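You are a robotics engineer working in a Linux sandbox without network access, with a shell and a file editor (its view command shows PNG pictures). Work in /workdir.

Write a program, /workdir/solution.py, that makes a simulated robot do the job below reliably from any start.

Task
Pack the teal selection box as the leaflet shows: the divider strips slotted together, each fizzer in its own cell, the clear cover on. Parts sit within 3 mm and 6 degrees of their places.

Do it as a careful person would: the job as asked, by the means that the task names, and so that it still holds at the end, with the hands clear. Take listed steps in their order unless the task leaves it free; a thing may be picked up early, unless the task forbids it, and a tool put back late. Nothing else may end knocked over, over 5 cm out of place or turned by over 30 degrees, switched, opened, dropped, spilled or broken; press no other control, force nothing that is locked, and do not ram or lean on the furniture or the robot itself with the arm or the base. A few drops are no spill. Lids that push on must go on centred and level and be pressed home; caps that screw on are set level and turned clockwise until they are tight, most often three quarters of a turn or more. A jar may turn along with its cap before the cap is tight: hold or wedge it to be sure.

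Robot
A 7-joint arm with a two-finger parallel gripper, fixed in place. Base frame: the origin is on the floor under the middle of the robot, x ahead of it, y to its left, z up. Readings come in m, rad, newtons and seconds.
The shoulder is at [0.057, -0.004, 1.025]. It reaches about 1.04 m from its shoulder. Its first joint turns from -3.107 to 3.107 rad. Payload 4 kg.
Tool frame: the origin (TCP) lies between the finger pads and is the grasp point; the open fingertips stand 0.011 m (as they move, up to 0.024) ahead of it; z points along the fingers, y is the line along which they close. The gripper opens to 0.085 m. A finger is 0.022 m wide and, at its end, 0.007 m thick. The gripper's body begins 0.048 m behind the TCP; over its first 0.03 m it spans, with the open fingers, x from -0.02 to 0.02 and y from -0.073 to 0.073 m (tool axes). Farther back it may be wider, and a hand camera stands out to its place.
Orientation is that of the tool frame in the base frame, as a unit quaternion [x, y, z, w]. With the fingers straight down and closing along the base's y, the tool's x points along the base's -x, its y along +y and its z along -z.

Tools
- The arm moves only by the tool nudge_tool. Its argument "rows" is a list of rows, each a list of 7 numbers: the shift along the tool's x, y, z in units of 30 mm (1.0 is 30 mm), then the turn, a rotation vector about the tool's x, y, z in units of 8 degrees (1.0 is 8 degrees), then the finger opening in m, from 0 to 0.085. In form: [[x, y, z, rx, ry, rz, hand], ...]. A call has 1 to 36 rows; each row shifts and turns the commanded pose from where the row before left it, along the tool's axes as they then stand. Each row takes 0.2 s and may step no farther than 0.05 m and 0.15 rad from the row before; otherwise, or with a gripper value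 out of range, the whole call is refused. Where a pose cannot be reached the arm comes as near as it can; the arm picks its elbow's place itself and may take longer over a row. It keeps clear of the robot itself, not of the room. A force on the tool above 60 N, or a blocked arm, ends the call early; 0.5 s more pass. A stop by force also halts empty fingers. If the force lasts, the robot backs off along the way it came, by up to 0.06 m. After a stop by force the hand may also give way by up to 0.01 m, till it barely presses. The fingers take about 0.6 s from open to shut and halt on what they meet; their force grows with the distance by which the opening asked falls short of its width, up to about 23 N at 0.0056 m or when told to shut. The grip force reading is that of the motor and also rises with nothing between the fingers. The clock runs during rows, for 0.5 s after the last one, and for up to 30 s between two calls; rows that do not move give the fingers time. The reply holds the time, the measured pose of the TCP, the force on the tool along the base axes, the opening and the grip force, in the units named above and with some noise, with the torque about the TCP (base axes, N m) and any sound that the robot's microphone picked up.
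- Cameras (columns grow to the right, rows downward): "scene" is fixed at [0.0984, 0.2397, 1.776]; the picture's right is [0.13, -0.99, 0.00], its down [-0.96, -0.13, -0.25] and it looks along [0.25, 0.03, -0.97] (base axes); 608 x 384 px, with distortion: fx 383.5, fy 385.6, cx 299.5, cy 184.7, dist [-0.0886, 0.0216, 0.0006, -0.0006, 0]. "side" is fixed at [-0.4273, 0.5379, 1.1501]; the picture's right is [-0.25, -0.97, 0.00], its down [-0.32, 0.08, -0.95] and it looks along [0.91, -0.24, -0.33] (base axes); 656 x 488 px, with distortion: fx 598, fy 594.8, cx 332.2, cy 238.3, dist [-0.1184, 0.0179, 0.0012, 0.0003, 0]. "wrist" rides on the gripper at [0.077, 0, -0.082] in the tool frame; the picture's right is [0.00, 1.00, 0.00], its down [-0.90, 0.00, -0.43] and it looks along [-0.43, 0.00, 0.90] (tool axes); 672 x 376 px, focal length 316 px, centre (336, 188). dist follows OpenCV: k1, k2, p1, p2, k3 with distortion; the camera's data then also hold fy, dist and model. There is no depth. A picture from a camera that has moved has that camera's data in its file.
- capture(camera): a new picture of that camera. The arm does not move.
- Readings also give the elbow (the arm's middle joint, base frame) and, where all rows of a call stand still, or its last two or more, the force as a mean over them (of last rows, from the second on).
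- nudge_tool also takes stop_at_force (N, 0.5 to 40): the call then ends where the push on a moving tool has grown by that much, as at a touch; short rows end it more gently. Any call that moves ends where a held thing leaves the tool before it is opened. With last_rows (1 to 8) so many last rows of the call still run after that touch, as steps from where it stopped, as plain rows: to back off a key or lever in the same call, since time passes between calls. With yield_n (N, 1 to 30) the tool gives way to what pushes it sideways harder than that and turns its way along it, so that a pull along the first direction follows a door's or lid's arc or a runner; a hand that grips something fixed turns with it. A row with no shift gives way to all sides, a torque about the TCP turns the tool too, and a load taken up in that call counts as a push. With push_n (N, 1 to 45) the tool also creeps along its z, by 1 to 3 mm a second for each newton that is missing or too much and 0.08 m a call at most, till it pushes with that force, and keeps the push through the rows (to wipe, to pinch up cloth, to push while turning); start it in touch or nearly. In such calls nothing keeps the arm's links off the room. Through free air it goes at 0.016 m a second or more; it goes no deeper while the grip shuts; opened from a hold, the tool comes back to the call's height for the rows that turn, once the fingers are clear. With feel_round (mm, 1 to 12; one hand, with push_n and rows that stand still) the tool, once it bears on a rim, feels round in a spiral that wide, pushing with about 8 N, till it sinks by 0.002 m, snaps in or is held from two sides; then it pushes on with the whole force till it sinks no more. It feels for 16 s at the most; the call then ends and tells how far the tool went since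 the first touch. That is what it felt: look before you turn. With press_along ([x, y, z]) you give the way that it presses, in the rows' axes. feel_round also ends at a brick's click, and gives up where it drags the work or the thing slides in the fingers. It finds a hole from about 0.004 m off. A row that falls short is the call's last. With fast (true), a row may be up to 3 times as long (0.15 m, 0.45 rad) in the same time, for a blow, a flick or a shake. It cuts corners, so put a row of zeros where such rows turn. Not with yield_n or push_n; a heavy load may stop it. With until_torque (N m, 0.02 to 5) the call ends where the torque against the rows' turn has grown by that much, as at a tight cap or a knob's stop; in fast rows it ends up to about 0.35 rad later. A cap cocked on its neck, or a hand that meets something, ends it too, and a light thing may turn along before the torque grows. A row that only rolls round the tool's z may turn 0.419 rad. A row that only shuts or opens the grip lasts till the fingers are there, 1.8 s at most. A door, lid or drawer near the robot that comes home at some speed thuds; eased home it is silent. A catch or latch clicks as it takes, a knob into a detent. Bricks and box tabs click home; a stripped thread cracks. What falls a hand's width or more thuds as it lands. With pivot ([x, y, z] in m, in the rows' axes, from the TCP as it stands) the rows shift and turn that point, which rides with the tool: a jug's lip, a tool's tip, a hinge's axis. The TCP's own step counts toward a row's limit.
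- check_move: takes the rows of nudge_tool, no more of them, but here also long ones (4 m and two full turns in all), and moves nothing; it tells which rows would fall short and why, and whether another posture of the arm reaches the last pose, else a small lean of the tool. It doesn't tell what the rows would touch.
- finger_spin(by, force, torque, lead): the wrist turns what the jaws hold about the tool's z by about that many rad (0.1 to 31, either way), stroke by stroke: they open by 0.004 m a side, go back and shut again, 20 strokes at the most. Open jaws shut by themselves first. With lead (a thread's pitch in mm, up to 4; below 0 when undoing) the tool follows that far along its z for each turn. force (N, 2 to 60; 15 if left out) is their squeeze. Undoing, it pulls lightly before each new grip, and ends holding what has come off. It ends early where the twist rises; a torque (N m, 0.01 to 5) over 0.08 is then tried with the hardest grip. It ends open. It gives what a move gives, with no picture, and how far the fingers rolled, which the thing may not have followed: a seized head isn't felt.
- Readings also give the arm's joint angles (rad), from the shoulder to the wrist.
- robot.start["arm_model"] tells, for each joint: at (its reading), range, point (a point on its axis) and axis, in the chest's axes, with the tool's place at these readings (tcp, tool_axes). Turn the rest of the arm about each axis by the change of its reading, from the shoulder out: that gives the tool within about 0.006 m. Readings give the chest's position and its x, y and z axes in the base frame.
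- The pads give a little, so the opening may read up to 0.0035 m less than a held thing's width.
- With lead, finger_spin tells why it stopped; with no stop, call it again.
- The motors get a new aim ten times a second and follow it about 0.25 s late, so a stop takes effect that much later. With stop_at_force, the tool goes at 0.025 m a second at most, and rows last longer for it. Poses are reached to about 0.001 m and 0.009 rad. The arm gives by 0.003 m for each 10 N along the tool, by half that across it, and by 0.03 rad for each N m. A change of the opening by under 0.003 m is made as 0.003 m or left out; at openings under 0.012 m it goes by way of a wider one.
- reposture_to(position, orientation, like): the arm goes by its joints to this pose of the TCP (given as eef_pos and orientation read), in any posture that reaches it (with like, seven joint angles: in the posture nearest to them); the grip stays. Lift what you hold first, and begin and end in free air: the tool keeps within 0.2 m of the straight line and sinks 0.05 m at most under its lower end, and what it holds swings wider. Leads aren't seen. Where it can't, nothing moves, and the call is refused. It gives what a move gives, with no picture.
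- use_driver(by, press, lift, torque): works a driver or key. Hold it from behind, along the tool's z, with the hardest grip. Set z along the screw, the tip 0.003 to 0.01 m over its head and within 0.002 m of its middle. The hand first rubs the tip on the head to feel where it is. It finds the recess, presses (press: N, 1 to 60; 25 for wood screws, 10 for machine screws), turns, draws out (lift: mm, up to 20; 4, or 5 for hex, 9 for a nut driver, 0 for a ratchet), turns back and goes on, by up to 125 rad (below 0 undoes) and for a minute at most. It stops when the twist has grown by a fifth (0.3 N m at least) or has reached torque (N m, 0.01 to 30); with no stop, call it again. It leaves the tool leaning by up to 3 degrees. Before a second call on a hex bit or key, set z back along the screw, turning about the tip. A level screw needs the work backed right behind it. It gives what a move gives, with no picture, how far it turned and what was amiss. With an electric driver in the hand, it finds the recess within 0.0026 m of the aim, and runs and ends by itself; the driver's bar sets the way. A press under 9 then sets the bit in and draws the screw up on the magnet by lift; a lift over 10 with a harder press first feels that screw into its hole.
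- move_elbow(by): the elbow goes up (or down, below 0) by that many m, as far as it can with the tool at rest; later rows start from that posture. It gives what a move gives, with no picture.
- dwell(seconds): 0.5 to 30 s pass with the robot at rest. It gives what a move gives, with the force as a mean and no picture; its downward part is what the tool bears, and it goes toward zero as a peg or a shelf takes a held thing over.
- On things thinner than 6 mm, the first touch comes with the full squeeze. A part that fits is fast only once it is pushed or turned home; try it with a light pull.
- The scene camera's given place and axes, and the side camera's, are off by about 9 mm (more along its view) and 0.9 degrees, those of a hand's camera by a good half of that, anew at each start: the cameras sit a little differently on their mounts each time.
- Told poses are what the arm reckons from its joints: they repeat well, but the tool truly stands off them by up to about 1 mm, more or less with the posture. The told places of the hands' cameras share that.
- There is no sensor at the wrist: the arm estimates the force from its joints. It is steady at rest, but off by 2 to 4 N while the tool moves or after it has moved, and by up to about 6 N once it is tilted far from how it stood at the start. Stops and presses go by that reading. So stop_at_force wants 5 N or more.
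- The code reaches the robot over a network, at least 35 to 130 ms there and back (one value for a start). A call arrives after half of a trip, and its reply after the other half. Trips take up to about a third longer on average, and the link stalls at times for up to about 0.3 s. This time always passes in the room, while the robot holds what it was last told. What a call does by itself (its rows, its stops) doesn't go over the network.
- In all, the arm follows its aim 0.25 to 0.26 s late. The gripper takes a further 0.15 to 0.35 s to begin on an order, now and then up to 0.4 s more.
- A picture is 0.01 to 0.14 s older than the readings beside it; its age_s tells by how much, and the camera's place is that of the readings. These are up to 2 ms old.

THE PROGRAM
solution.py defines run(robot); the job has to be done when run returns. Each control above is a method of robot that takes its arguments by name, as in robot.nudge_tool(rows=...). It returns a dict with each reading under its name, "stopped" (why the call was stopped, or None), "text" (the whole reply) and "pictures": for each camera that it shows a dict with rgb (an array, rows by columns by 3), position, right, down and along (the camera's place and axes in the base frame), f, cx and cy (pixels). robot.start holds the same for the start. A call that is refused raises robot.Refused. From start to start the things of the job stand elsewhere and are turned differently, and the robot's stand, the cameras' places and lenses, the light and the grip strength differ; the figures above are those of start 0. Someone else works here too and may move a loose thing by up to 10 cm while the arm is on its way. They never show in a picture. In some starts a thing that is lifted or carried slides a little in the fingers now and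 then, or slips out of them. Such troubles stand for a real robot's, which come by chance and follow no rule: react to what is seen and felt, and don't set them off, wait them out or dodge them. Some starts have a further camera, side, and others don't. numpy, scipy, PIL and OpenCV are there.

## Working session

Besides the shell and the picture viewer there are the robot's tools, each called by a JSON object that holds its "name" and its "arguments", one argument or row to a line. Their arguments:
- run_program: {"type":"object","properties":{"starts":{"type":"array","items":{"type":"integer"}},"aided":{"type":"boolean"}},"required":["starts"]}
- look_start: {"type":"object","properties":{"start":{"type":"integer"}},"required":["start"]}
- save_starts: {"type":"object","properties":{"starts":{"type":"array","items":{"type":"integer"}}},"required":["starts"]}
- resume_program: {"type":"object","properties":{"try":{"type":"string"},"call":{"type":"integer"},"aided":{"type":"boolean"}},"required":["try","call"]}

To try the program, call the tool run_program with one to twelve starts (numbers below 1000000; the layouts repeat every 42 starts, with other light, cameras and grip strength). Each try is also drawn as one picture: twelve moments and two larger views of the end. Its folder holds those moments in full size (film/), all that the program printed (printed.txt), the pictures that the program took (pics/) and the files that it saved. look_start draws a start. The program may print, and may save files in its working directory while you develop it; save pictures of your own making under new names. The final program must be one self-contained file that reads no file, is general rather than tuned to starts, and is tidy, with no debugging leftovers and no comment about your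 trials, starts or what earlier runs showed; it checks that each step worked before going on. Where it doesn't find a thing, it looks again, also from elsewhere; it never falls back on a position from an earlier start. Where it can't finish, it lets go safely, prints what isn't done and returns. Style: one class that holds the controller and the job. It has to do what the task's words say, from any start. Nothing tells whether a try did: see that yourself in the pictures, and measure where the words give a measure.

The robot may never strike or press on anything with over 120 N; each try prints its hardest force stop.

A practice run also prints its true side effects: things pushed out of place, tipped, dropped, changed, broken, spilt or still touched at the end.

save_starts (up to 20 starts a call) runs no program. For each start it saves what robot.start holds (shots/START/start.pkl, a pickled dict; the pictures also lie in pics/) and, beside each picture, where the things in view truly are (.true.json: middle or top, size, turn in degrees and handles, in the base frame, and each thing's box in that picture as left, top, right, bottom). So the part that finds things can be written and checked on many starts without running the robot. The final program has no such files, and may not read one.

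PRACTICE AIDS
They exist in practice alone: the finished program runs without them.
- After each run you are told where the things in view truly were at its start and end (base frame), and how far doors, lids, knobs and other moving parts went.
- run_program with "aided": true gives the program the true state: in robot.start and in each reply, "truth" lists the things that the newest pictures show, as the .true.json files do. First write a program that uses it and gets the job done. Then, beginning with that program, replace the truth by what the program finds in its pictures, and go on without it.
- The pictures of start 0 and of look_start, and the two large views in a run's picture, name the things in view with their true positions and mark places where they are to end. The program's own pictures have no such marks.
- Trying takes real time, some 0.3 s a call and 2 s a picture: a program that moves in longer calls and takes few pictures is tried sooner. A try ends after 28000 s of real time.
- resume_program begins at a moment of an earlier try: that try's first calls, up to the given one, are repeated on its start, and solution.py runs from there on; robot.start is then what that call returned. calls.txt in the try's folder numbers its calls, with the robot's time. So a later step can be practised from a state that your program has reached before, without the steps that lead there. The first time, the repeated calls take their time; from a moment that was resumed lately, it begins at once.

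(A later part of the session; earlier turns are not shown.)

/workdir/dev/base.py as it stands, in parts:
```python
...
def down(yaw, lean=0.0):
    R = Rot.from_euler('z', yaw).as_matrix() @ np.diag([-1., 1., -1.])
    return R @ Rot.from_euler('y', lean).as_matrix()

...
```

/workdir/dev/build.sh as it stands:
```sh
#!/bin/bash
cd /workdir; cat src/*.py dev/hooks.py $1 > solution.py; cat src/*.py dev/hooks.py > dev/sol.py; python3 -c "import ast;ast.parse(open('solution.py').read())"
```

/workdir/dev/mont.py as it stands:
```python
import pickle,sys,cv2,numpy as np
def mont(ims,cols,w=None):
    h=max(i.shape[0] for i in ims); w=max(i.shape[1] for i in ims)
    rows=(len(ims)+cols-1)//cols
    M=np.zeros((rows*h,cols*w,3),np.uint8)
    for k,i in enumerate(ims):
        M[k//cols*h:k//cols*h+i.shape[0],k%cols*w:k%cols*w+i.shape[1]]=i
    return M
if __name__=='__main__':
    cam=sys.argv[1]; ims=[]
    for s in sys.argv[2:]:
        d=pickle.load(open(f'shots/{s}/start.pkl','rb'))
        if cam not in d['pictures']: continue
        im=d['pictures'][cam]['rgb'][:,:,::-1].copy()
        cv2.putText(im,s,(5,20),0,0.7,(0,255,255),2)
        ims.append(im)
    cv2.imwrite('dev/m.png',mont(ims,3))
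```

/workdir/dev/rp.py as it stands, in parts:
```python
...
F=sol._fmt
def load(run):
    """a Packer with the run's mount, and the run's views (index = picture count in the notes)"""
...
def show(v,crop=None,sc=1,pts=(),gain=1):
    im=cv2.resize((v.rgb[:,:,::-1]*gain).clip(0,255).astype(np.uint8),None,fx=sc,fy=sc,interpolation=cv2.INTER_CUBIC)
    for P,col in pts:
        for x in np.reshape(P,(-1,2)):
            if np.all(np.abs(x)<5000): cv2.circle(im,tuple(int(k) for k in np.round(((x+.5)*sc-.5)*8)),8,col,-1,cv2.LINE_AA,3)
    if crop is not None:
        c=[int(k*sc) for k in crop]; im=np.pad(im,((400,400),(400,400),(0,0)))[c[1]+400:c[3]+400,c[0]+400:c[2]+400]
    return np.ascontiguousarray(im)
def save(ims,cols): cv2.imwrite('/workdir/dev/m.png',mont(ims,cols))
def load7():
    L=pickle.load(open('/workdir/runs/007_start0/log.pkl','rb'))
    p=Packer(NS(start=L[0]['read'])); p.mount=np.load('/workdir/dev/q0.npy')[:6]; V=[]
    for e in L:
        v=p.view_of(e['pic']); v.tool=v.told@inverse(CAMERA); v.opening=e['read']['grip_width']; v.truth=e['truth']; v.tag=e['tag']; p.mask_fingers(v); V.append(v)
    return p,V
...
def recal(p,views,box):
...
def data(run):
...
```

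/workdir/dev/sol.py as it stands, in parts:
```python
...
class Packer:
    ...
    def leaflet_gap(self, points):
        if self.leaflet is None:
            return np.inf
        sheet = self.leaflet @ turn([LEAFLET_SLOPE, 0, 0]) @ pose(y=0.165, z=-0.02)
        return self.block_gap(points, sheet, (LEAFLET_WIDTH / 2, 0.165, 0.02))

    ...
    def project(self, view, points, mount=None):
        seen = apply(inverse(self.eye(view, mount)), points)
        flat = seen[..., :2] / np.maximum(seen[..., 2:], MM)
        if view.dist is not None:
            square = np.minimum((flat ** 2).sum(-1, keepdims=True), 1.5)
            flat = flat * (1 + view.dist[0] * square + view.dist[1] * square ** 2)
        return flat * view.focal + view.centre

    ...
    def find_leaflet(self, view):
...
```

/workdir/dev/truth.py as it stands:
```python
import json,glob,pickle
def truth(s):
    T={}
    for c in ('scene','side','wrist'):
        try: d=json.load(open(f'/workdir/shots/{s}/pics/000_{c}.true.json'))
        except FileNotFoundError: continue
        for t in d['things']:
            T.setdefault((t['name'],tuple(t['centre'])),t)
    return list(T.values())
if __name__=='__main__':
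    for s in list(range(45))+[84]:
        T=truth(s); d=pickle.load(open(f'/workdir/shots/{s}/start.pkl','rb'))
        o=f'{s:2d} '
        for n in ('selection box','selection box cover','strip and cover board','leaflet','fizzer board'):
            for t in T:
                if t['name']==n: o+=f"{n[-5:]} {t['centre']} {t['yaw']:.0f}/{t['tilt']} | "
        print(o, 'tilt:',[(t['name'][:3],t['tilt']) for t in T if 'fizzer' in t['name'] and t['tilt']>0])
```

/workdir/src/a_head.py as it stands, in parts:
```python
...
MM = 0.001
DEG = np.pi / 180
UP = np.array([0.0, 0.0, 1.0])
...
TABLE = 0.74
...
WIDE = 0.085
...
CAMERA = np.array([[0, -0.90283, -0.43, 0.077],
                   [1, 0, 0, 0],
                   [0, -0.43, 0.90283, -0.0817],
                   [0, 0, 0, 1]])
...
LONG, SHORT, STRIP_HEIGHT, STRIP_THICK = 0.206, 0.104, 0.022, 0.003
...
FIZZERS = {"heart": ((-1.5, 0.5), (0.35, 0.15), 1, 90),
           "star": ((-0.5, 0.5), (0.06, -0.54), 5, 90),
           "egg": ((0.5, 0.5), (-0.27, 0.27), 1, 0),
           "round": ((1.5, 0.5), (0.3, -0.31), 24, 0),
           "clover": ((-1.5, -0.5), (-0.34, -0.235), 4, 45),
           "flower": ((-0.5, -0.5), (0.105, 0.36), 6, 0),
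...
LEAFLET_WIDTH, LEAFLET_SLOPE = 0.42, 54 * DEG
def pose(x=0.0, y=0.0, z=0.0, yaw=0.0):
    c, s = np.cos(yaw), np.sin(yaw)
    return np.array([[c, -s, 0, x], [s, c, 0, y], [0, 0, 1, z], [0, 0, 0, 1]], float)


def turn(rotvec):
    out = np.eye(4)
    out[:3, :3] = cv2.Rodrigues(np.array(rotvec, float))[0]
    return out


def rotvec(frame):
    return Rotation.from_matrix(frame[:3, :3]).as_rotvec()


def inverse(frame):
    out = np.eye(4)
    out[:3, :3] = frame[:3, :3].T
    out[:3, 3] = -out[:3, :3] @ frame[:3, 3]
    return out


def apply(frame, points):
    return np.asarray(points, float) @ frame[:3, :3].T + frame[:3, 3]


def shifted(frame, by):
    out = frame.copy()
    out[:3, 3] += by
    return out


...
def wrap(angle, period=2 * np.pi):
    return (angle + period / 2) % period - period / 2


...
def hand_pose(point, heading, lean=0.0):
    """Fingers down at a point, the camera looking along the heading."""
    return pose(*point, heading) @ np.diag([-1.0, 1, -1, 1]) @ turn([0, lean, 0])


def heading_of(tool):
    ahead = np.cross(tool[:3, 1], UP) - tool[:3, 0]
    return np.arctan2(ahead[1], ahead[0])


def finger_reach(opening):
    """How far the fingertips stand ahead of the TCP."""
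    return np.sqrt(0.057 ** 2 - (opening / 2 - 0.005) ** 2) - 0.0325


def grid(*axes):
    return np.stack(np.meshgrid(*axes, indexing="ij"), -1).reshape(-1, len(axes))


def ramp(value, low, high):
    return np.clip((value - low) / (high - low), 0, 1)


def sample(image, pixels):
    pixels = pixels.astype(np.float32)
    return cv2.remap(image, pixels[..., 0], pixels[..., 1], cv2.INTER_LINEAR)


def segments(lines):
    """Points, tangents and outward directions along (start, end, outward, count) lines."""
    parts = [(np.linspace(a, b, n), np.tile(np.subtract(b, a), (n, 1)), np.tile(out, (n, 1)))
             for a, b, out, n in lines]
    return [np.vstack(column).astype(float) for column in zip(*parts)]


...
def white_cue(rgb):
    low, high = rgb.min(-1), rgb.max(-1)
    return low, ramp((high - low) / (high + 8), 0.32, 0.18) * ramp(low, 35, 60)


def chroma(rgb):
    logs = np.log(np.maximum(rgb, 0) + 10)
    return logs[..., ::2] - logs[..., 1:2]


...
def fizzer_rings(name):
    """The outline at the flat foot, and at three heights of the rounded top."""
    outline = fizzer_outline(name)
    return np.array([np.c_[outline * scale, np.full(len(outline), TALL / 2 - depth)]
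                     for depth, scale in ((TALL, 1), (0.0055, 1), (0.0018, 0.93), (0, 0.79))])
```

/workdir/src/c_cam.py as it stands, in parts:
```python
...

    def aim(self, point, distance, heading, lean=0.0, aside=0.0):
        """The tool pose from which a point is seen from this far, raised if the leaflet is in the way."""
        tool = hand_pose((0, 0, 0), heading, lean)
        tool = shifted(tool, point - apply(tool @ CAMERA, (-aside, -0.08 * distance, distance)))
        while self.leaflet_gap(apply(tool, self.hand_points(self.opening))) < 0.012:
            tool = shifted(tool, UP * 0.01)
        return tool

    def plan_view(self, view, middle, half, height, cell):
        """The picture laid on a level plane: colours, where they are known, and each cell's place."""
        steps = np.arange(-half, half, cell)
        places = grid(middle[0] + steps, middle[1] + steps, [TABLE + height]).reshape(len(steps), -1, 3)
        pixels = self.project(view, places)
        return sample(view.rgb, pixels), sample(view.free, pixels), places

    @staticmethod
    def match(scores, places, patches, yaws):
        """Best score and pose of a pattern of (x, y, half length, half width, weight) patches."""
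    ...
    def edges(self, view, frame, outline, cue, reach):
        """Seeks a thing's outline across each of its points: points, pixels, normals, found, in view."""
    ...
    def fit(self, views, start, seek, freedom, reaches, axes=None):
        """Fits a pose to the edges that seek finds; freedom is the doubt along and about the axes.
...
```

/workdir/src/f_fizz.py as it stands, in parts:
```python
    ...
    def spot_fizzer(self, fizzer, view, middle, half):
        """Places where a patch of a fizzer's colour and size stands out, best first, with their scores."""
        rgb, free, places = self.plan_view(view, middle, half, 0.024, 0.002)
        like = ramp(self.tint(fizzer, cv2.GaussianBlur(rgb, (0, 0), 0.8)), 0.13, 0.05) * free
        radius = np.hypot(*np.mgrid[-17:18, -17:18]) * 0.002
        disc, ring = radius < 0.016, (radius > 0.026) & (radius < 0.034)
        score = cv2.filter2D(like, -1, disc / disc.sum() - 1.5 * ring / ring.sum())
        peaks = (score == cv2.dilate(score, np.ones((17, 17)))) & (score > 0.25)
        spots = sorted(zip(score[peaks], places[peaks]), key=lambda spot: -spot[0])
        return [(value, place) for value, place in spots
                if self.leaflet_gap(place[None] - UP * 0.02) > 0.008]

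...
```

View /workdir/dev/m.png

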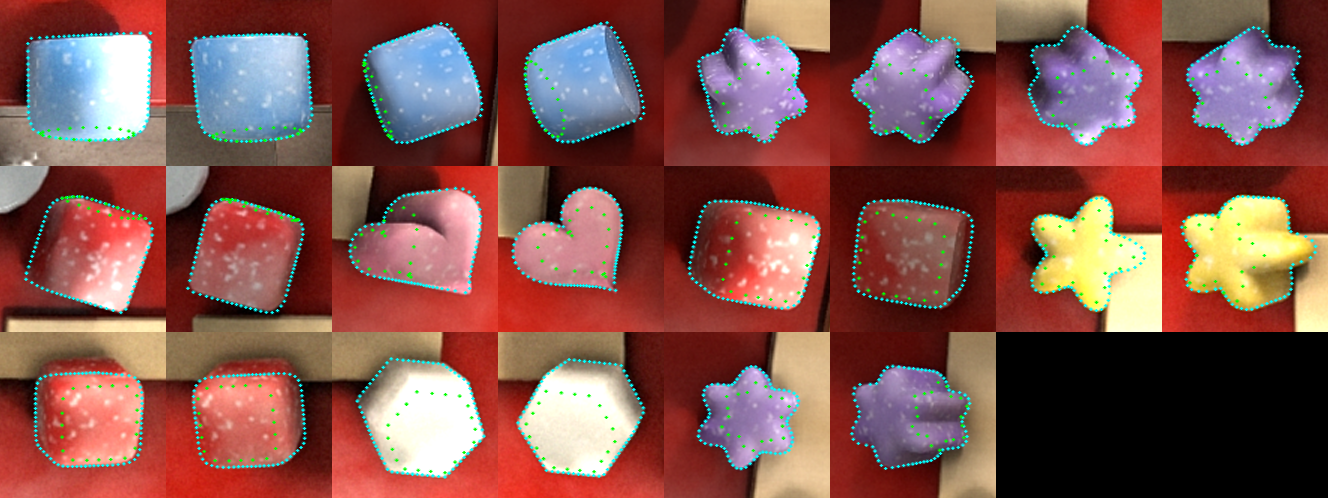

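```bash
cd /workdir; cat > dev/t5.py <<'E'
from rp import *
ims=[]
for r in ('011_8','011_9','011_4'):
    p,V,G=data(r); ims+= [show(V[i]) for i in G['cover']]
p,V=load7()
ims.append(show(V[23],(260,140,428,234),4)); ims.append(show(V[27],(245,155,413,249),4))
save(ims,2)
E
cd dev; python3 t5.py
```

```text
(no output)
```

View /workdir/dev/m.png

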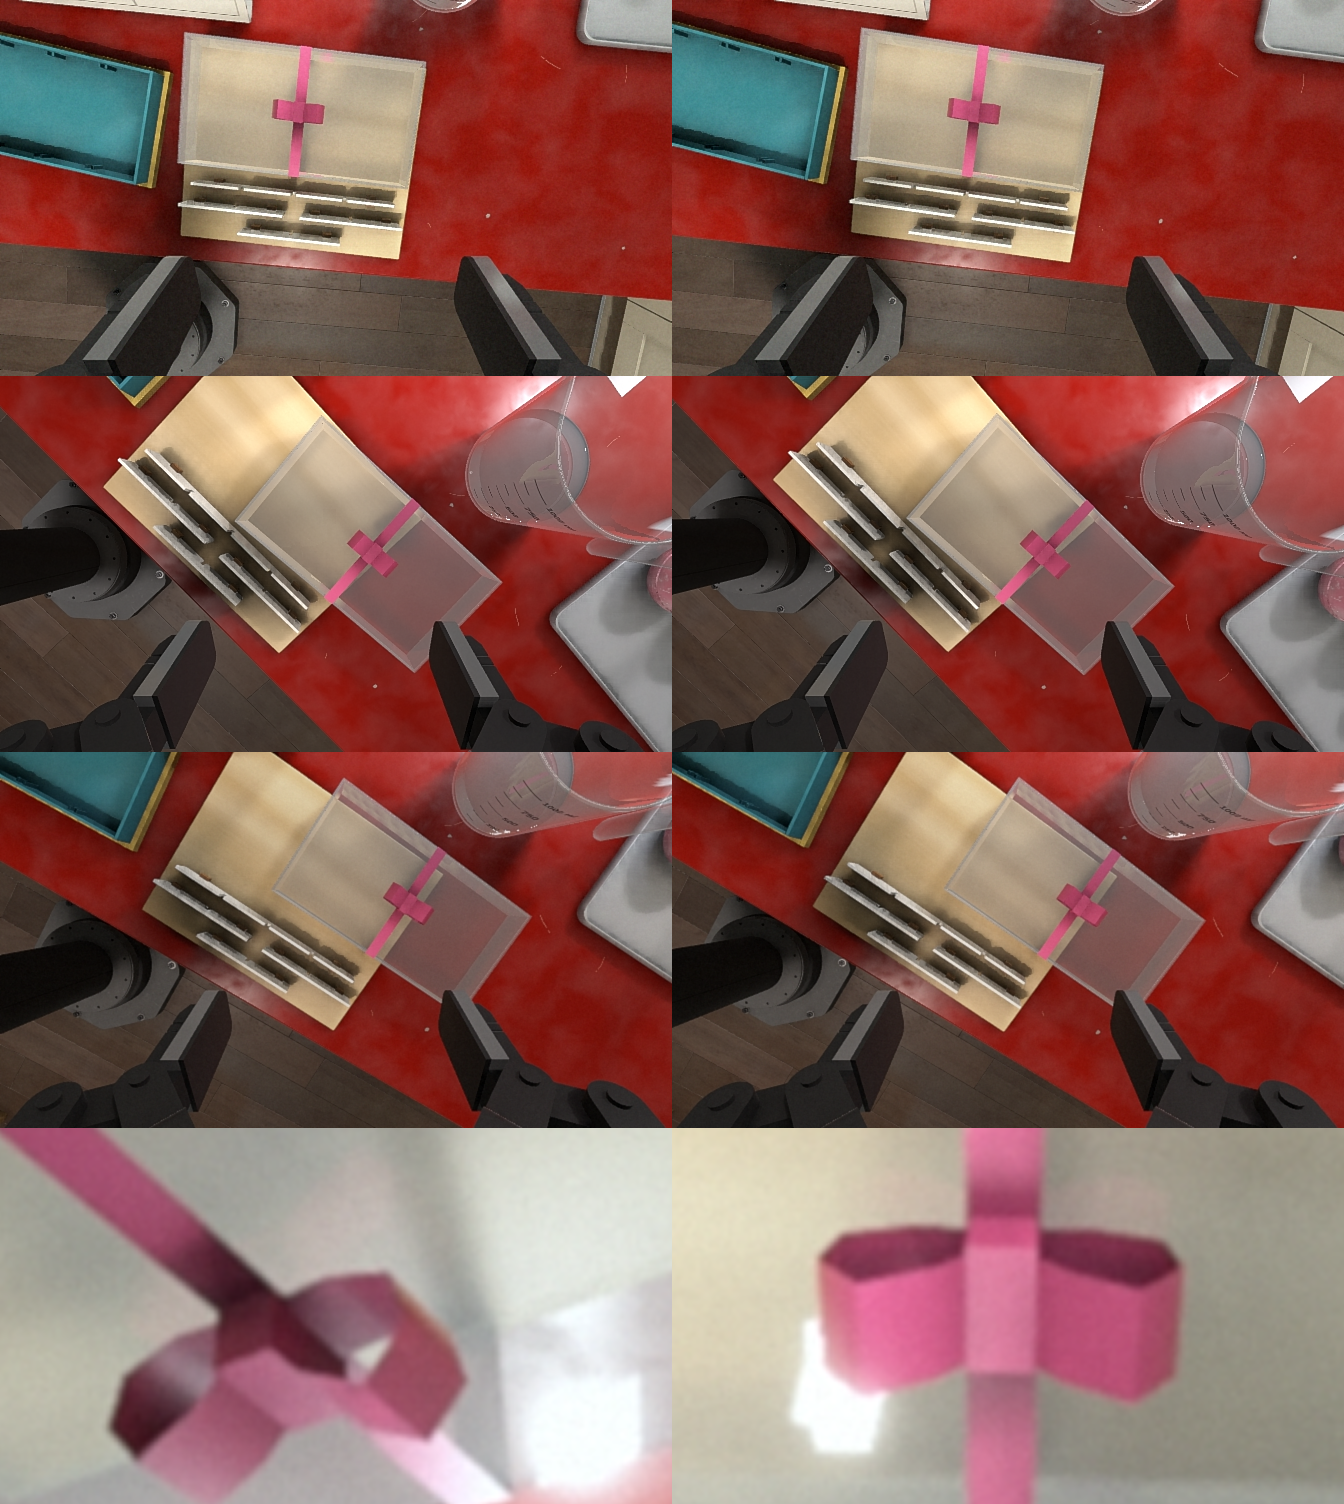

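```bash
cd /workdir; cat > dev/t5.py <<'E'
from rp import *
from truth import truth
st=pickle.load(open('/workdir/shots/0/start.pkl','rb')); A=st['arm_model']
print(A if len(str(A))<2500 else A.keys())
for r in ('011_8','011_9','011_4','011_25'):
    p,V=load(r)
    for name,kw,out in p.L['log']:
        if name=='nudge_tool' and ('short' in out['text'] or 'reach' in out['text']):
            p.reading=out; print(r,F(p.tool),np.round(out['joint angles'],2),[l for l in out['text'].split('\n') if 'short' in l or 'reach' in l])
S=np.array([.057,-.004]); R={}
for s in range(42):
    for t in truth(s):
        n=t['name']; n='fizzer' if n.endswith('fizzer') else n
        R.setdefault(n,[]).append(np.linalg.norm(np.array(t['centre'][:2])-S))
for n,v in R.items():
    if any(k in n for k in('fizzer','strip','box')): print(n,len(v),np.percentile(v,[0,25,50,75,90,95,100]))
E
cd dev; python3 t5.py
```

```text
{'at': [-0.66061, 0.41364, -1.09991, 1.55317, 0.37141, 1.40394, 2.67489], 'range': [[-3.05433, 3.05433], [-2.19911, 2.19911], [-3.05433, 3.05433], [0.03491, 2.53073], [-3.05433, 3.05433], [-2.04204, 2.04204], [-3.05433, 3.05433]], 'point': [[0.06, 0.0, -0.1284], [0.0567, -0.0042, 0.0], [0.1195, -0.0612, 0.1926], [0.184, -0.1076, 0.3876], [0.3651, -0.0095, 0.3552], [0.4583, 0.0377, 0.3376], [0.4582, 0.0379, 0.1702]], 'axis': [[0.0, 0.0, 1.0], [0.6137, 0.7896, 0.0], [-0.3173, 0.2467, -0.9157], [-0.366, 0.8589, 0.3582], [-0.8803, -0.4443, 0.1661], [-0.4505, 0.8928, 0.0004], [0.0002, -0.0003, 1.0]], 'slides': [False, False, False, False, False, False, False], 'tcp': [0.4582, 0.038, 0.0281], 'tool_axes': [[-1.0, -0.0006, 0.0002], [-0.0006, 1.0, 0.0003], [-0.0002, 0.0003, -1.0]]}
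011_8 <653.6 345.2 1015.9 | -167.28 -63.15 -4.29> [ 0.53  1.13  0.54  0.04 -0.55  1.93  0.21] ['out of reach, approached as far as the arm can: row 5 (row 5: joint 4 at its end (1 is at the shoulder); short by 0.034 m and 0.07 rad)']
011_8 <807.5 74.8 993.5 | -154.83 -72.74 -24.25> [ 0.01  1.18  0.33  0.03 -0.56  1.72  0.82] ['out of reach, approached as far as the arm can: row 1 (row 1: joint 4 at its end (1 is at the shoulder); short by 0.004 m and 0.052 rad)']
011_8 <806.5 76.5 991.3 | -153.49 -75.02 -24.20> [ 0.01  1.19  0.35  0.03 -0.59  1.72  0.85] ['out of reach, approached as far as the arm can: row 1 (row 1: joint 4 at its end (1 is at the shoulder); short by 0.008 m and 0.087 rad)']
011_9 <755.9 111.5 957.9 | -114.92 -121.51 -17.74> [ 0.02  1.25 -0.8   0.05  0.48  1.83  1.49] ['out of reach, approached as far as the arm can: row 7 (row 7: joint 4 at its end (1 is at the shoulder); short by 0.014 m and 0.14 rad)']
011_9 <755.5 112.4 955.2 | -113.52 -123.34 -17.28> [ 0.02  1.25 -0.79  0.06  0.48  1.83  1.51] ['out of reach, approached as far as the arm can: row 1 (row 1: joint 4 at its end (1 is at the shoulder); short by 0.008 m and 0.087 rad)']
011_4 <771.7 -4.8 966.4 | -131.79 -104.71 -20.43> [-0.16  1.23 -0.81  0.08  0.49  1.8   1.36] ['out of reach, approached as far as the arm can: row 5 (row 5: joint 4 at its end (1 is at the shoulder); short by 0.017 m and 0.14 rad)']
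011_4 <771.7 -4.5 963.2 | -130.80 -105.80 -20.24> [-0.14  1.25 -0.81  0.03  0.49  1.82  1.4 ] ['out of reach, approached as far as the arm can: row 1 (row 1: joint 4 at its end (1 is at the shoulder); short by 0.01 m and 0.087 rad)']
011_25 <556.3 472.8 1001.2 | -165.96 -68.18 -2.15> [ 0.76  1.15  0.27  0.05 -0.27  1.92  0.03] ['out of reach, approached as far as the arm can: row 5 (row 5: joint 4 at its end (1 is at the shoulder); short by 0.016 m and 0.035 rad)']
011_25 <730.9 230.6 944.9 | -104.21 -129.22 -16.28> [ 0.19  1.25 -0.25  0.06 -0.07  1.82  1.5 ] ['out of reach, approached as far as the arm can: row 8 (row 8: joint 4 at its end (1 is at the shoulder); short by 0.011 m and 0.14 rad)']
011_25 <729.3 233.0 941.4 | -102.42 -132.11 -15.02> [ 0.21  1.27 -0.23  0.03 -0.06  1.83  1.53] ['out of reach, approached as far as the arm can: row 1 (row 1: joint 4 at its end (1 is at the shoulder); short by 0.005 m and 0.052 rad)']
selection box 42 [0.494 0.546 0.569 0.626 0.663 0.667 0.673]
long divider strip 42 [0.523 0.59  0.623 0.656 0.692 0.704 0.727]
selection box cover 42 [0.592 0.658 0.691 0.73  0.767 0.784 0.793]
short divider strip 126 [0.473 0.554 0.599 0.641 0.677 0.689 0.746]
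fizzer 336 [0.407 0.547 0.607 0.66  0.721 0.746 0.814]
strip and cover board 13 [0.568 0.626 0.659 0.685 0.69  0.691 0.692]
fizzer board 26 [0.52  0.565 0.623 0.647 0.659 0.673 0.678]
```

```bash
cd /workdir; cat > src/b_arm.py <<'E'


class Packer:
    def __init__(self, robot):
        self.robot = robot
        self.reading = robot.start
        self.opening = WIDE
        self.mount = np.zeros(6)
        self.bias = np.zeros(3)
        self.white = np.zeros(2)
        model = robot.start["arm_model"]
        joints = np.array(model["point"])
        self.shoulder = np.r_[joints[0, :2], joints[1, 2]] + robot.start["chest position"]
        self.arm_length = np.linalg.norm(joints[[3, 5]] - joints[[1, 3]], axis=1).sum()
        self.hand_length = np.linalg.norm(joints[5] - model["tcp"])
        self.box = self.leaflet = self.cover = None
        self.load = np.zeros((0, 3))
        self.strips = []
        self.fizzers = [SimpleNamespace(name=name, cell=np.array(cell), colour=np.array(colour), symmetry=symmetry,
                                        closing=closing, rings=fizzer_rings(name), frame=None)
                        for name, (cell, colour, symmetry, closing) in FIZZERS.items()]
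        self.done = []

    # ------------------------------------------------------------------ the arm

    @property
    def tool(self):
        out = np.eye(4)
        out[:3, :3] = Rotation.from_quat(self.reading["orientation"]).as_matrix()
        out[:3, 3] = self.reading["eef_pos"] + self.bias
        return out

    def stretch(self, tool):
        """From the shoulder to the wrist."""
        return apply(tool, (0, 0, -self.hand_length)) - self.shoulder

    def spare_reach(self, tool):
        return self.arm_length - np.linalg.norm(self.stretch(tool))

    def winding(self, tool):
        """How far the hand is turned from the middle of the wrist's range."""
        stretch = self.stretch(tool)
        return wrap(heading_of(tool) - np.arctan2(stretch[1], stretch[0]) + np.pi)

    def strain(self, tool):
        """A cost that grows as a pose nears the end of the arm's reach or of the wrist's range."""
        spare = min(self.spare_reach(tool), self.spare_reach(shifted(tool, UP * 0.04)))
        return (0.3 * abs(self.winding(tool)) + 3 * ramp(abs(self.winding(tool)), 140 * DEG, np.pi)
                + 2 * ramp(spare, 0.02, 0.008) + 1000 * max(0.008 - spare, 0))

    def turn_to(self, goal):
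        """The turn about the vertical that takes the hand to a pose within the wrist's range."""
        tool, roll = self.tool, self.reading["joint angles"][6]
        short = wrap(heading_of(goal) - heading_of(tool))
        end = roll + wrap(self.winding(tool) - roll) + short
        end += wrap(self.winding(goal) - end)
        return short - 2 * np.pi * np.sign(end) if abs(end) > 200 * DEG and abs(short) > 30 * DEG else short

    def line(self, start, goal, step, spin=None):
        """Poses along a straight line, drawn in where the arm would be stretched out."""
        spin = wrap(heading_of(goal) - heading_of(start)) if spin is None else spin
        rest = rotvec(inverse(pose(yaw=spin) @ start) @ goal)
        shift = goal[:3, 3] - start[:3, 3]
        count = int(max(np.linalg.norm(shift) / step, (abs(spin) + np.linalg.norm(rest)) / 0.14)) + 1
        way = []
        for part in np.arange(1, count + 1) / count:
            now = pose(yaw=spin * part) @ start @ turn(rest * part)
            now[:3, 3] = start[:3, 3] + shift * part
            way.append(shifted(now, self.stretch(now) * (1.5, 1.5, 0) * min(self.spare_reach(now) - 0.005, 0)))
        return way

    def follow(self, way, **options):
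        """Takes the tool through these poses; false if it was stopped or fell short."""
        for first in range(0, len(way), 30):
            rows, last = [], self.tool
            for now in way[first:first + 30]:
                delta = inverse(last) @ now
                count = int(max(np.linalg.norm(delta[:3, 3]) / 0.049, np.linalg.norm(rotvec(delta)) / 0.149)) + 1
                rows += [[*(delta[:3, 3] / 0.03 / count), *(rotvec(delta) / (8 * DEG) / count), self.opening]] * count
                last = now
            self.reading = self.robot.nudge_tool(rows=np.array(rows[:36], float).tolist(), **options)
            error = inverse(last) @ self.tool
            if self.reading["stopped"] or np.linalg.norm(error[:3, 3]) > 0.006 or np.linalg.norm(rotvec(error)) > 0.05:
                self.note("short", error)
                return False
        return True

    def move(self, *goals, step=0.04, **options):
        way = [self.tool]
        for goal in goals:
            way += self.line(way[-1], goal, step)
        return self.follow(way[1:], **options)

    def travel(self, goal, height=0.0, step=0.035):
        """Up to a safe height, across with the turn that the wrist allows, and down."""
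        start, spin = self.tool, self.turn_to(goal)
        points = np.vstack([self.hand_points(self.opening), self.load])
        for top in max(TABLE + height, min(start[2, 3], goal[2, 3])) + np.arange(15) * 0.02:
            high, over = (shifted(end, UP * max(top - end[2, 3], 0)) for end in (start, goal))
            way = self.line(high, over, step, spin)
            if all(self.back_gap(apply(tool, points)) > 0.006 for tool in way):
                break
        if top > start[2, 3] + MM:
            way = self.line(start, high, step) + way
        if top > goal[2, 3] + MM:
            way += self.line(over, goal, step)
        return self.follow(way + way[-1:])

    def grip(self, opening):
        self.opening = float(np.clip(opening, 0, WIDE))
        self.reading = self.robot.nudge_tool(rows=[[0] * 6 + [self.opening]] * 2)
        return self.reading["grip_width"]

    def settle(self, goal, lever, within):
        """Comes down on a pose until it is met closely over a lever's length: short steps would only stick."""
        for _ in range(4):
            if not self.move(shifted(goal, UP * 0.008), goal, step=0.005):
                return False
            error = self.tool[:2, 3] - goal[:2, 3]
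            if np.linalg.norm(error) + abs(wrap(heading_of(self.tool) - heading_of(goal))) * lever < within:
                break
        return True

    def lower(self, goal, force=6, step=0.0015):
        """Straight down to a pose's height or to a touch; gives how far above that height it ended."""
        self.move(shifted(self.tool, UP * (goal[2, 3] - self.tool[2, 3])), step=step, stop_at_force=force)
        return self.tool[2, 3] - goal[2, 3]

    @staticmethod
    def hand_points(opening):
        tip, half = finger_reach(opening), opening / 2
        side = np.vstack([grid([-0.011, 0, 0.011], [half, half + 0.007], tip - np.array([0, 0.012, 0.024, 0.036])),
                          grid([-0.013, 0.013], [half + 0.022], [tip - 0.042]),
                          grid([-0.02, 0.02], [0.02, 0.06 + 0.3 * half], [-0.048, -0.078]),
                          grid([-0.058, 0.06, 0.1], [0.02], [-0.075, -0.11]),
                          grid([0.09], [0.045], [-0.14]),
                          grid([-0.04, 0.04], [0.04], [-0.09, -0.14, -0.2, -0.26, -0.32])])
        return np.vstack([side, side * [1, -1, 1]])

    def back_gap(self, points):
        """How far points are from the leaflet and from the things that stand beside it."""
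        if self.leaflet is None:
            return np.inf
        sheet = self.leaflet @ turn([LEAFLET_SLOPE, 0, 0]) @ pose(y=0.165, z=-0.02)
        return min(self.block_gap(points, sheet, (LEAFLET_WIDTH / 2, 0.165, 0.02)),
                   self.block_gap(points, self.leaflet @ pose(0.55, 0.21), (0.22, 0.2, 0.15)),
                   self.block_gap(points, self.leaflet @ pose(-0.55, 0.21), (0.22, 0.2, 0.02)))

    @staticmethod
    def block_gap(points, frame, half):
        beyond = np.abs(apply(inverse(frame), points)) - half
        return (np.linalg.norm(np.maximum(beyond, 0), axis=1) + np.minimum(beyond.max(1), 0)).min()
E
python3 - <<'E'
s=open('/workdir/src/c_cam.py').read()
a=s.index("    def aim("); b=s.index("    def plan_view")
s=s[:a]+'''    def aim(self, point, distance, heading, lean=0.0, aside=0.0):
        """The tool pose from which a point is seen from this far, tipped and raised as reach and room ask."""
        tool = hand_pose((0, 0, 0), heading, lean)
        tool = shifted(tool, -apply(tool @ CAMERA, (-aside, -0.08 * distance, distance)))
        axis = np.cross(point, UP) / np.hypot(*point[:2])
        for tip in np.arange(0, 0.8, 0.04):
            goal = shifted(turn(axis * tip) @ tool, point)
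            hand = apply(goal, self.hand_points(WIDE))
            lift = max(TABLE + 0.06 - hand[:, 2].min(), 0)
            while self.back_gap(hand + UP * lift) < 0.012:
                lift += 0.01
            goal = shifted(goal, UP * lift)
            if self.spare_reach(goal) > 0.012:
                break
        return goal

'''+s[b:]
open('/workdir/src/c_cam.py','w').write(s)
s=open('/workdir/src/f_fizz.py').read()
s=s.replace("self.leaflet_gap(place[None] - UP * 0.02) > 0.008","self.back_gap(place[None] - UP * 0.02) > 0.004")
open('/workdir/src/f_fizz.py','w').write(s)
E
dev/build.sh; cat > dev/t5.py <<'E'
from rp import *
print({tuple(np.round(pickle.load(open('/workdir/shots/%d/start.pkl'%s,'rb'))['chest position'],3)) for s in range(42)})
for r in ('011_8','011_9','011_4','011_25'):
    p,V=load(r)
    for name,kw,out in p.L['log']:
        if name=='nudge_tool' and ('short' in out['text'] or 'reach' in out['text']):
            p.reading=out; print('%.4f'%p.spare_reach(p.tool),out['joint angles'][3],end='; ')
print(p.shoulder,p.arm_length,p.hand_length)
p,V=load('010'); p.box=pose(.4646,.3592,TABLE,-44*DEG); recal(p,V[3:10],p.box); p.find_leaflet(V[2]); print(p.white)
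def seek_strip(self,length):
    half, side = length / 2, STRIP_THICK / 2
    def cue(rgb):
        rgb=rgb*np.exp(-np.insert(self.white,1,0)); grey=rgb.mean(-1,keepdims=True)
        return (rgb-K*grey)*130/(grey.mean(-2,keepdims=True)+30),white_cue(rgb)[1]
    def seek(view,frame,reach):
        eye=apply(inverse(frame),self.eye(view)[:3,3]); lines=[]
        for s in (1,-1):
            z=-STRIP_HEIGHT if eye[1]*s>side else 0
            lines+=[((-half+.003,s*side,z),(half-.003,s*side,z),(0,s,0),int(length/.003))]
            z=-STRIP_HEIGHT if eye[0]*s>half else 0
            lines+=[((s*half,-side/3,z),(s*half,side/3,z),(s,0,0),6)]
        return self.edges(view,frame,segments(lines),cue,reach)
    return seek
ims=[]
for K in (.9,.75,.5):
  print(K)
  for i,L,x in ((13,LONG,0),(14,LONG,0),(15,LONG,0),(20,SHORT,.026),(21,SHORT,.026),(22,SHORT,.026),(27,SHORT,.026),(28,SHORT,.026),(29,SHORT,.026),(34,SHORT,.026),(35,SHORT,.026),(36,SHORT,.026)):
    v=V[i]; held=pose(x,0,.012)@turn([np.pi,0,0]); sk=seek_strip(p,L)
    fr,sh=p.fit([v],v.tool@held,sk,(.003,.001,0,0,0,.01),(8,4,3,3)); print(i,'%.2f'%sh,F(inverse(v.tool@held)@fr))
    if K==.75:
        pt,px,n,ok,seen=sk(v,fr,3); ims.append(show(v,(290,0,360,376),2.5,[(px[ok&seen],(0,0,255))]))
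save(ims[1:3]+ims[4:6]+ims[7:9]+ims[10:],8)
E
cd dev; python3 t5.py
```

```text
{(np.float64(-0.0), np.float64(0.0), np.float64(1.025))}
0.0003 0.04; 0.0001 0.031; 0.0003 0.026; 0.0009 0.052; 0.0007 0.063; 0.0006 0.08; 0.0001 0.033; -0.0001 0.047; 0.0002 0.058; -0.0002 0.028; [0.06  0.    1.025] 0.7352531243776758 0.3095000646203487
[-0.014 -0.05 ]
0.9
13 1.00 <0.0 0.1 0.0 | -0.00 0.00 -0.17>
14 1.00 <0.0 0.1 0.0 | -0.00 0.00 -0.17>
15 0.99 <0.0 0.2 0.0 | -0.00 -0.00 -0.14>
20 0.99 <0.3 0.0 -0.0 | 0.00 0.00 -0.11>
21 0.93 <0.9 0.1 0.0 | 0.00 -0.00 -0.29>
22 0.99 <0.4 0.1 0.0 | -0.00 0.00 -0.26>
27 0.99 <-0.3 0.1 -0.0 | 0.00 0.00 -0.16>
28 0.98 <-0.3 0.2 0.0 | 0.00 0.00 -0.16>
29 1.00 <-0.3 0.1 0.0 | -0.00 0.00 -0.12>
34 0.99 <0.1 0.1 -0.0 | 0.00 -0.00 -0.17>
35 0.96 <0.2 0.1 0.0 | -0.00 0.00 -0.19>
36 1.00 <0.4 0.1 0.0 | -0.00 0.00 -0.18>
0.75
13 1.00 <0.0 0.1 -0.0 | 0.00 0.00 -0.18>
14 1.00 <0.0 0.2 -0.0 | 0.00 0.00 -0.19>
15 0.99 <0.0 0.2 -0.0 | 0.00 -0.00 -0.12>
20 1.00 <0.2 -0.0 -0.0 | 0.00 0.00 -0.04>
21 1.00 <0.3 0.1 -0.0 | 0.00 -0.00 -0.24>
22 1.00 <0.3 0.1 -0.0 | 0.00 0.00 -0.25>
27 0.97 <-0.3 0.1 -0.0 | 0.00 0.00 -0.11>
28 1.00 <-0.3 0.2 -0.0 | 0.00 0.00 -0.17>
29 1.00 <-0.3 0.1 -0.0 | 0.00 0.00 -0.14>
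34 0.97 <0.1 0.1 -0.0 | 0.00 -0.00 -0.20>
35 1.00 <0.1 0.1 -0.0 | 0.00 0.00 -0.17>
36 0.99 <0.1 0.2 -0.0 | 0.00 0.00 -0.20>
0.5
13 0.99 <0.0 0.2 -0.0 | 0.00 0.00 -0.21>
14 1.00 <0.0 0.2 -0.0 | 0.00 0.00 -0.21>
15 0.99 <0.0 0.2 -0.0 | 0.00 -0.00 -0.15>
20 0.99 <0.2 -0.0 -0.0 | 0.00 0.00 -0.07>
21 1.00 <0.3 0.1 -0.0 | 0.00 -0.00 -0.24>
22 1.00 <0.2 0.1 -0.0 | 0.00 0.00 -0.25>
27 0.96 <-0.4 0.1 -0.0 | 0.00 0.00 -0.09>
28 1.00 <-0.3 0.2 -0.0 | 0.00 0.00 -0.17>
29 1.00 <-0.3 0.1 -0.0 | 0.00 0.00 -0.14>
34 0.97 <0.1 0.1 -0.0 | 0.00 -0.00 -0.23>
35 0.99 <0.1 0.1 -0.0 | 0.00 0.00 -0.19>
36 0.99 <0.1 0.2 -0.0 | 0.00 0.00 -0.20>
```

View /workdir/dev/m.png

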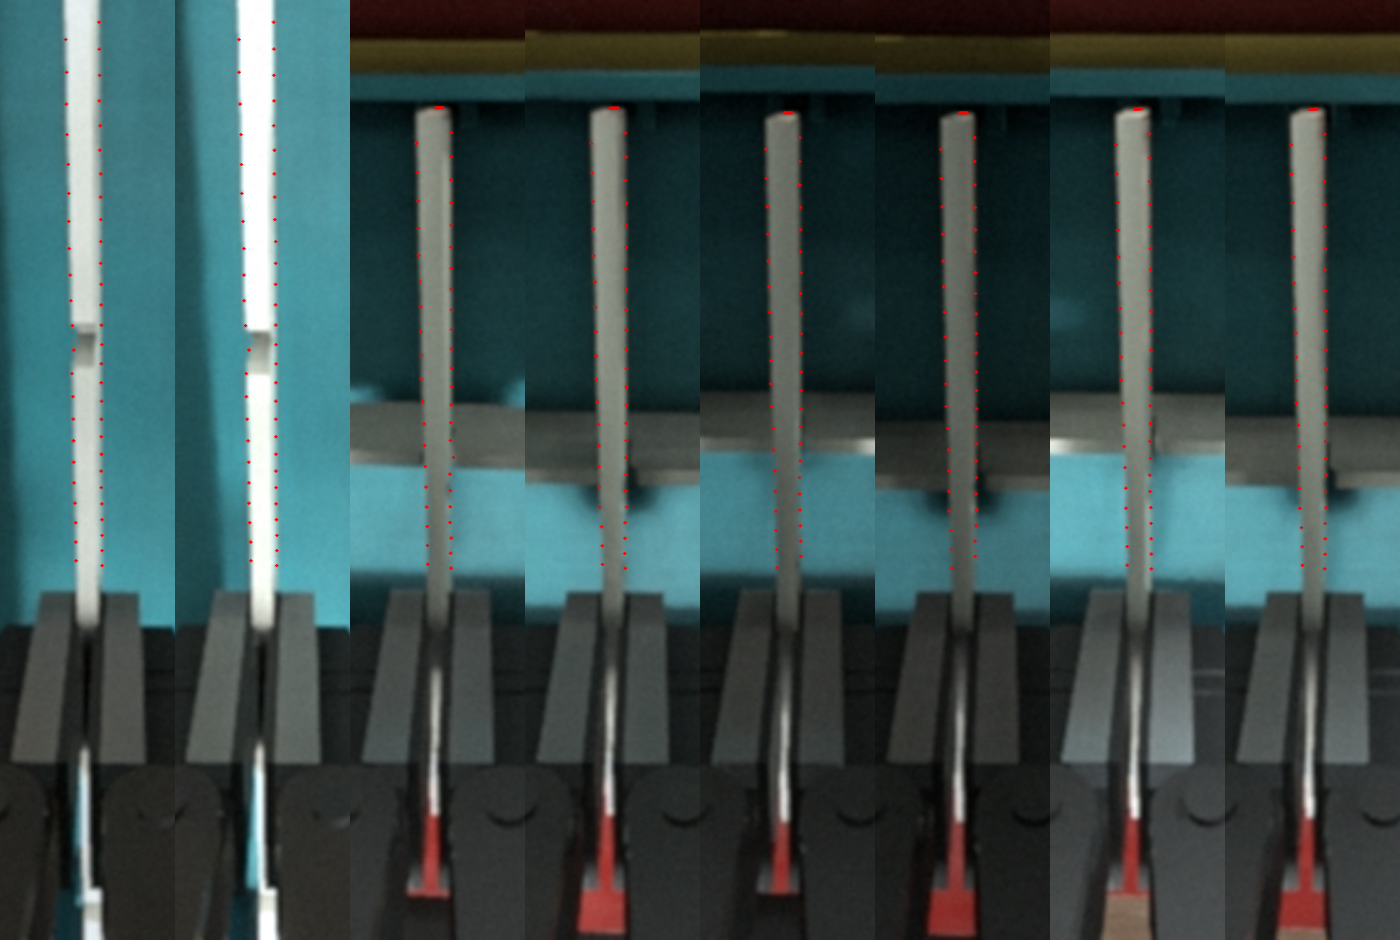

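```bash
cd /workdir; cat > dev/t5.py <<'E'
from rp import *
p,V=load7(); p.white=np.array([-.014,-.05])
def ribbon_cue(rgb):
    r,g,b=np.moveaxis(rgb,-1,0); c=chroma(rgb)-p.white
    return (0.3*r+b)-1.3*g, ramp(c[...,1],.06,.16)*ramp(c[...,0],.25,.45)
def haze_cue(rgb): return rgb[...,2]*1.0, np.ones(rgb.shape[:-1])
def lines(eye,q):
    a,b,h,w,e=q
    R=[((s*w,t*.016,h),(s*w,t*(b-.003),h),(s,0,0),14) for s in (1,-1) for t in (1,-1)]
    R+=[((-w*.6,t*(b+e),0 if eye[1]*t>b else h),(w*.6,t*(b+e),0 if eye[1]*t>b else h),(0,t,0),6) for t in (1,-1)]
    H=[]
    for axis,side in ((0,1),(0,-1),(1,1),(1,-1)):
        T=(a,b); out,span=np.eye(3)[axis]*side,np.eye(3)[1-axis]*(T[1-axis]-.004)
        m=out*T[axis]+UP*(0 if eye@out>T[axis] else h); H.append((m-span,m+span,out,20*(1+axis)))
    return segments(R),segments(H)
q=np.array([.11,.059,.038,.005,.0003]); fr=pose(.697,.138,TABLE+.0075,-46*DEG); W=[V[i] for i in (17,23,24,25,26,27)]
for it in range(4):
    def seek(v,fr,reach):
        R,H=lines(apply(inverse(fr),p.eye(v)[:3,3]),q)
        return [np.concatenate(c) for c in zip(p.edges(v,fr,R,ribbon_cue,reach),p.edges(v,fr,H,haze_cue,reach))]
    fr,sh=p.fit(W,fr,seek,(.003,.003,0,0,0,.02),(8,5,3)); obs=[seek(v,fr,4) for v in W]
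    def err(q,sep=False):
        E=[]
        for v,(pt,px,n,ok,seen) in zip(W,obs):
            R,H=lines(apply(inverse(fr),p.eye(v)[:3,3]),q); E.append(((p.project(v,apply(fr,np.vstack([R[0],H[0]])))-px)*n).sum(1)[ok&seen])
        return np.concatenate(E)
    q=least_squares(err,q,loss='cauchy',f_scale=.5,x_scale=.001).x; print(q/MM,F(fr),sh,np.median(np.abs(err(q))))
for v in W: print(F(inverse(fr)@p.fit([v],fr,seek,(.003,.003,.003,.03,.03,.02),(8,5,3))[0]))
bow=apply(fr,grid([-.023,-.005,.005,.023],[-.009,.009],[.048,.053]))
save([show(v,pts=[(px[ok&seen],(0,255,0)),(p.project(v,bow),(255,0,0))]) for v,(pt,px,n,ok,seen) in zip(W,obs)],2)
# bow in plan
im=cv2.imread('m.png'); o=[]
for v,ax in ((V[24],0),(V[27],0),(V[23],1),(V[27],1)):
    X,Y=np.meshgrid(np.arange(-.0336,.0336,.0002),np.arange(.02,-.02,-.0002))
    P=np.stack([X,Y,X*0+.05],-1) if ax==0 else np.stack([X,X*0+(-.009 if v is V[23] else .009),Y+.045],-1)
    a=sample(v.rgb,p.project(v,apply(fr,P)))[:,:,::-1].astype(np.uint8).copy(); a[::25]=a[::25]//2; a[:,18::25]=a[:,18::25]//2; o.append(a[:200,:336])
cv2.imwrite('m.png',np.vstack([im,np.hstack(o)]))
E
cd dev; python3 t5.py
```

```text
Traceback (most recent call last):
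  File "/workdir/dev/t5.py", line 2, in <module>
    p,V=load7(); p.white=np.array([-.014,-.05])
        ~~~~~^^
  File "/workdir/dev/rp.py", line 34, in load7
    p=Packer(NS(start=L[0]['read'])); p.mount=np.load('/workdir/dev/q0.npy')[:6]; V=[]
  File "/workdir/dev/sol.py", line 185, in __init__
    model = robot.start["arm_model"]
            ~~~~~~~~~~~^^^^^^^^^^^^^
KeyError: 'arm_model'
```

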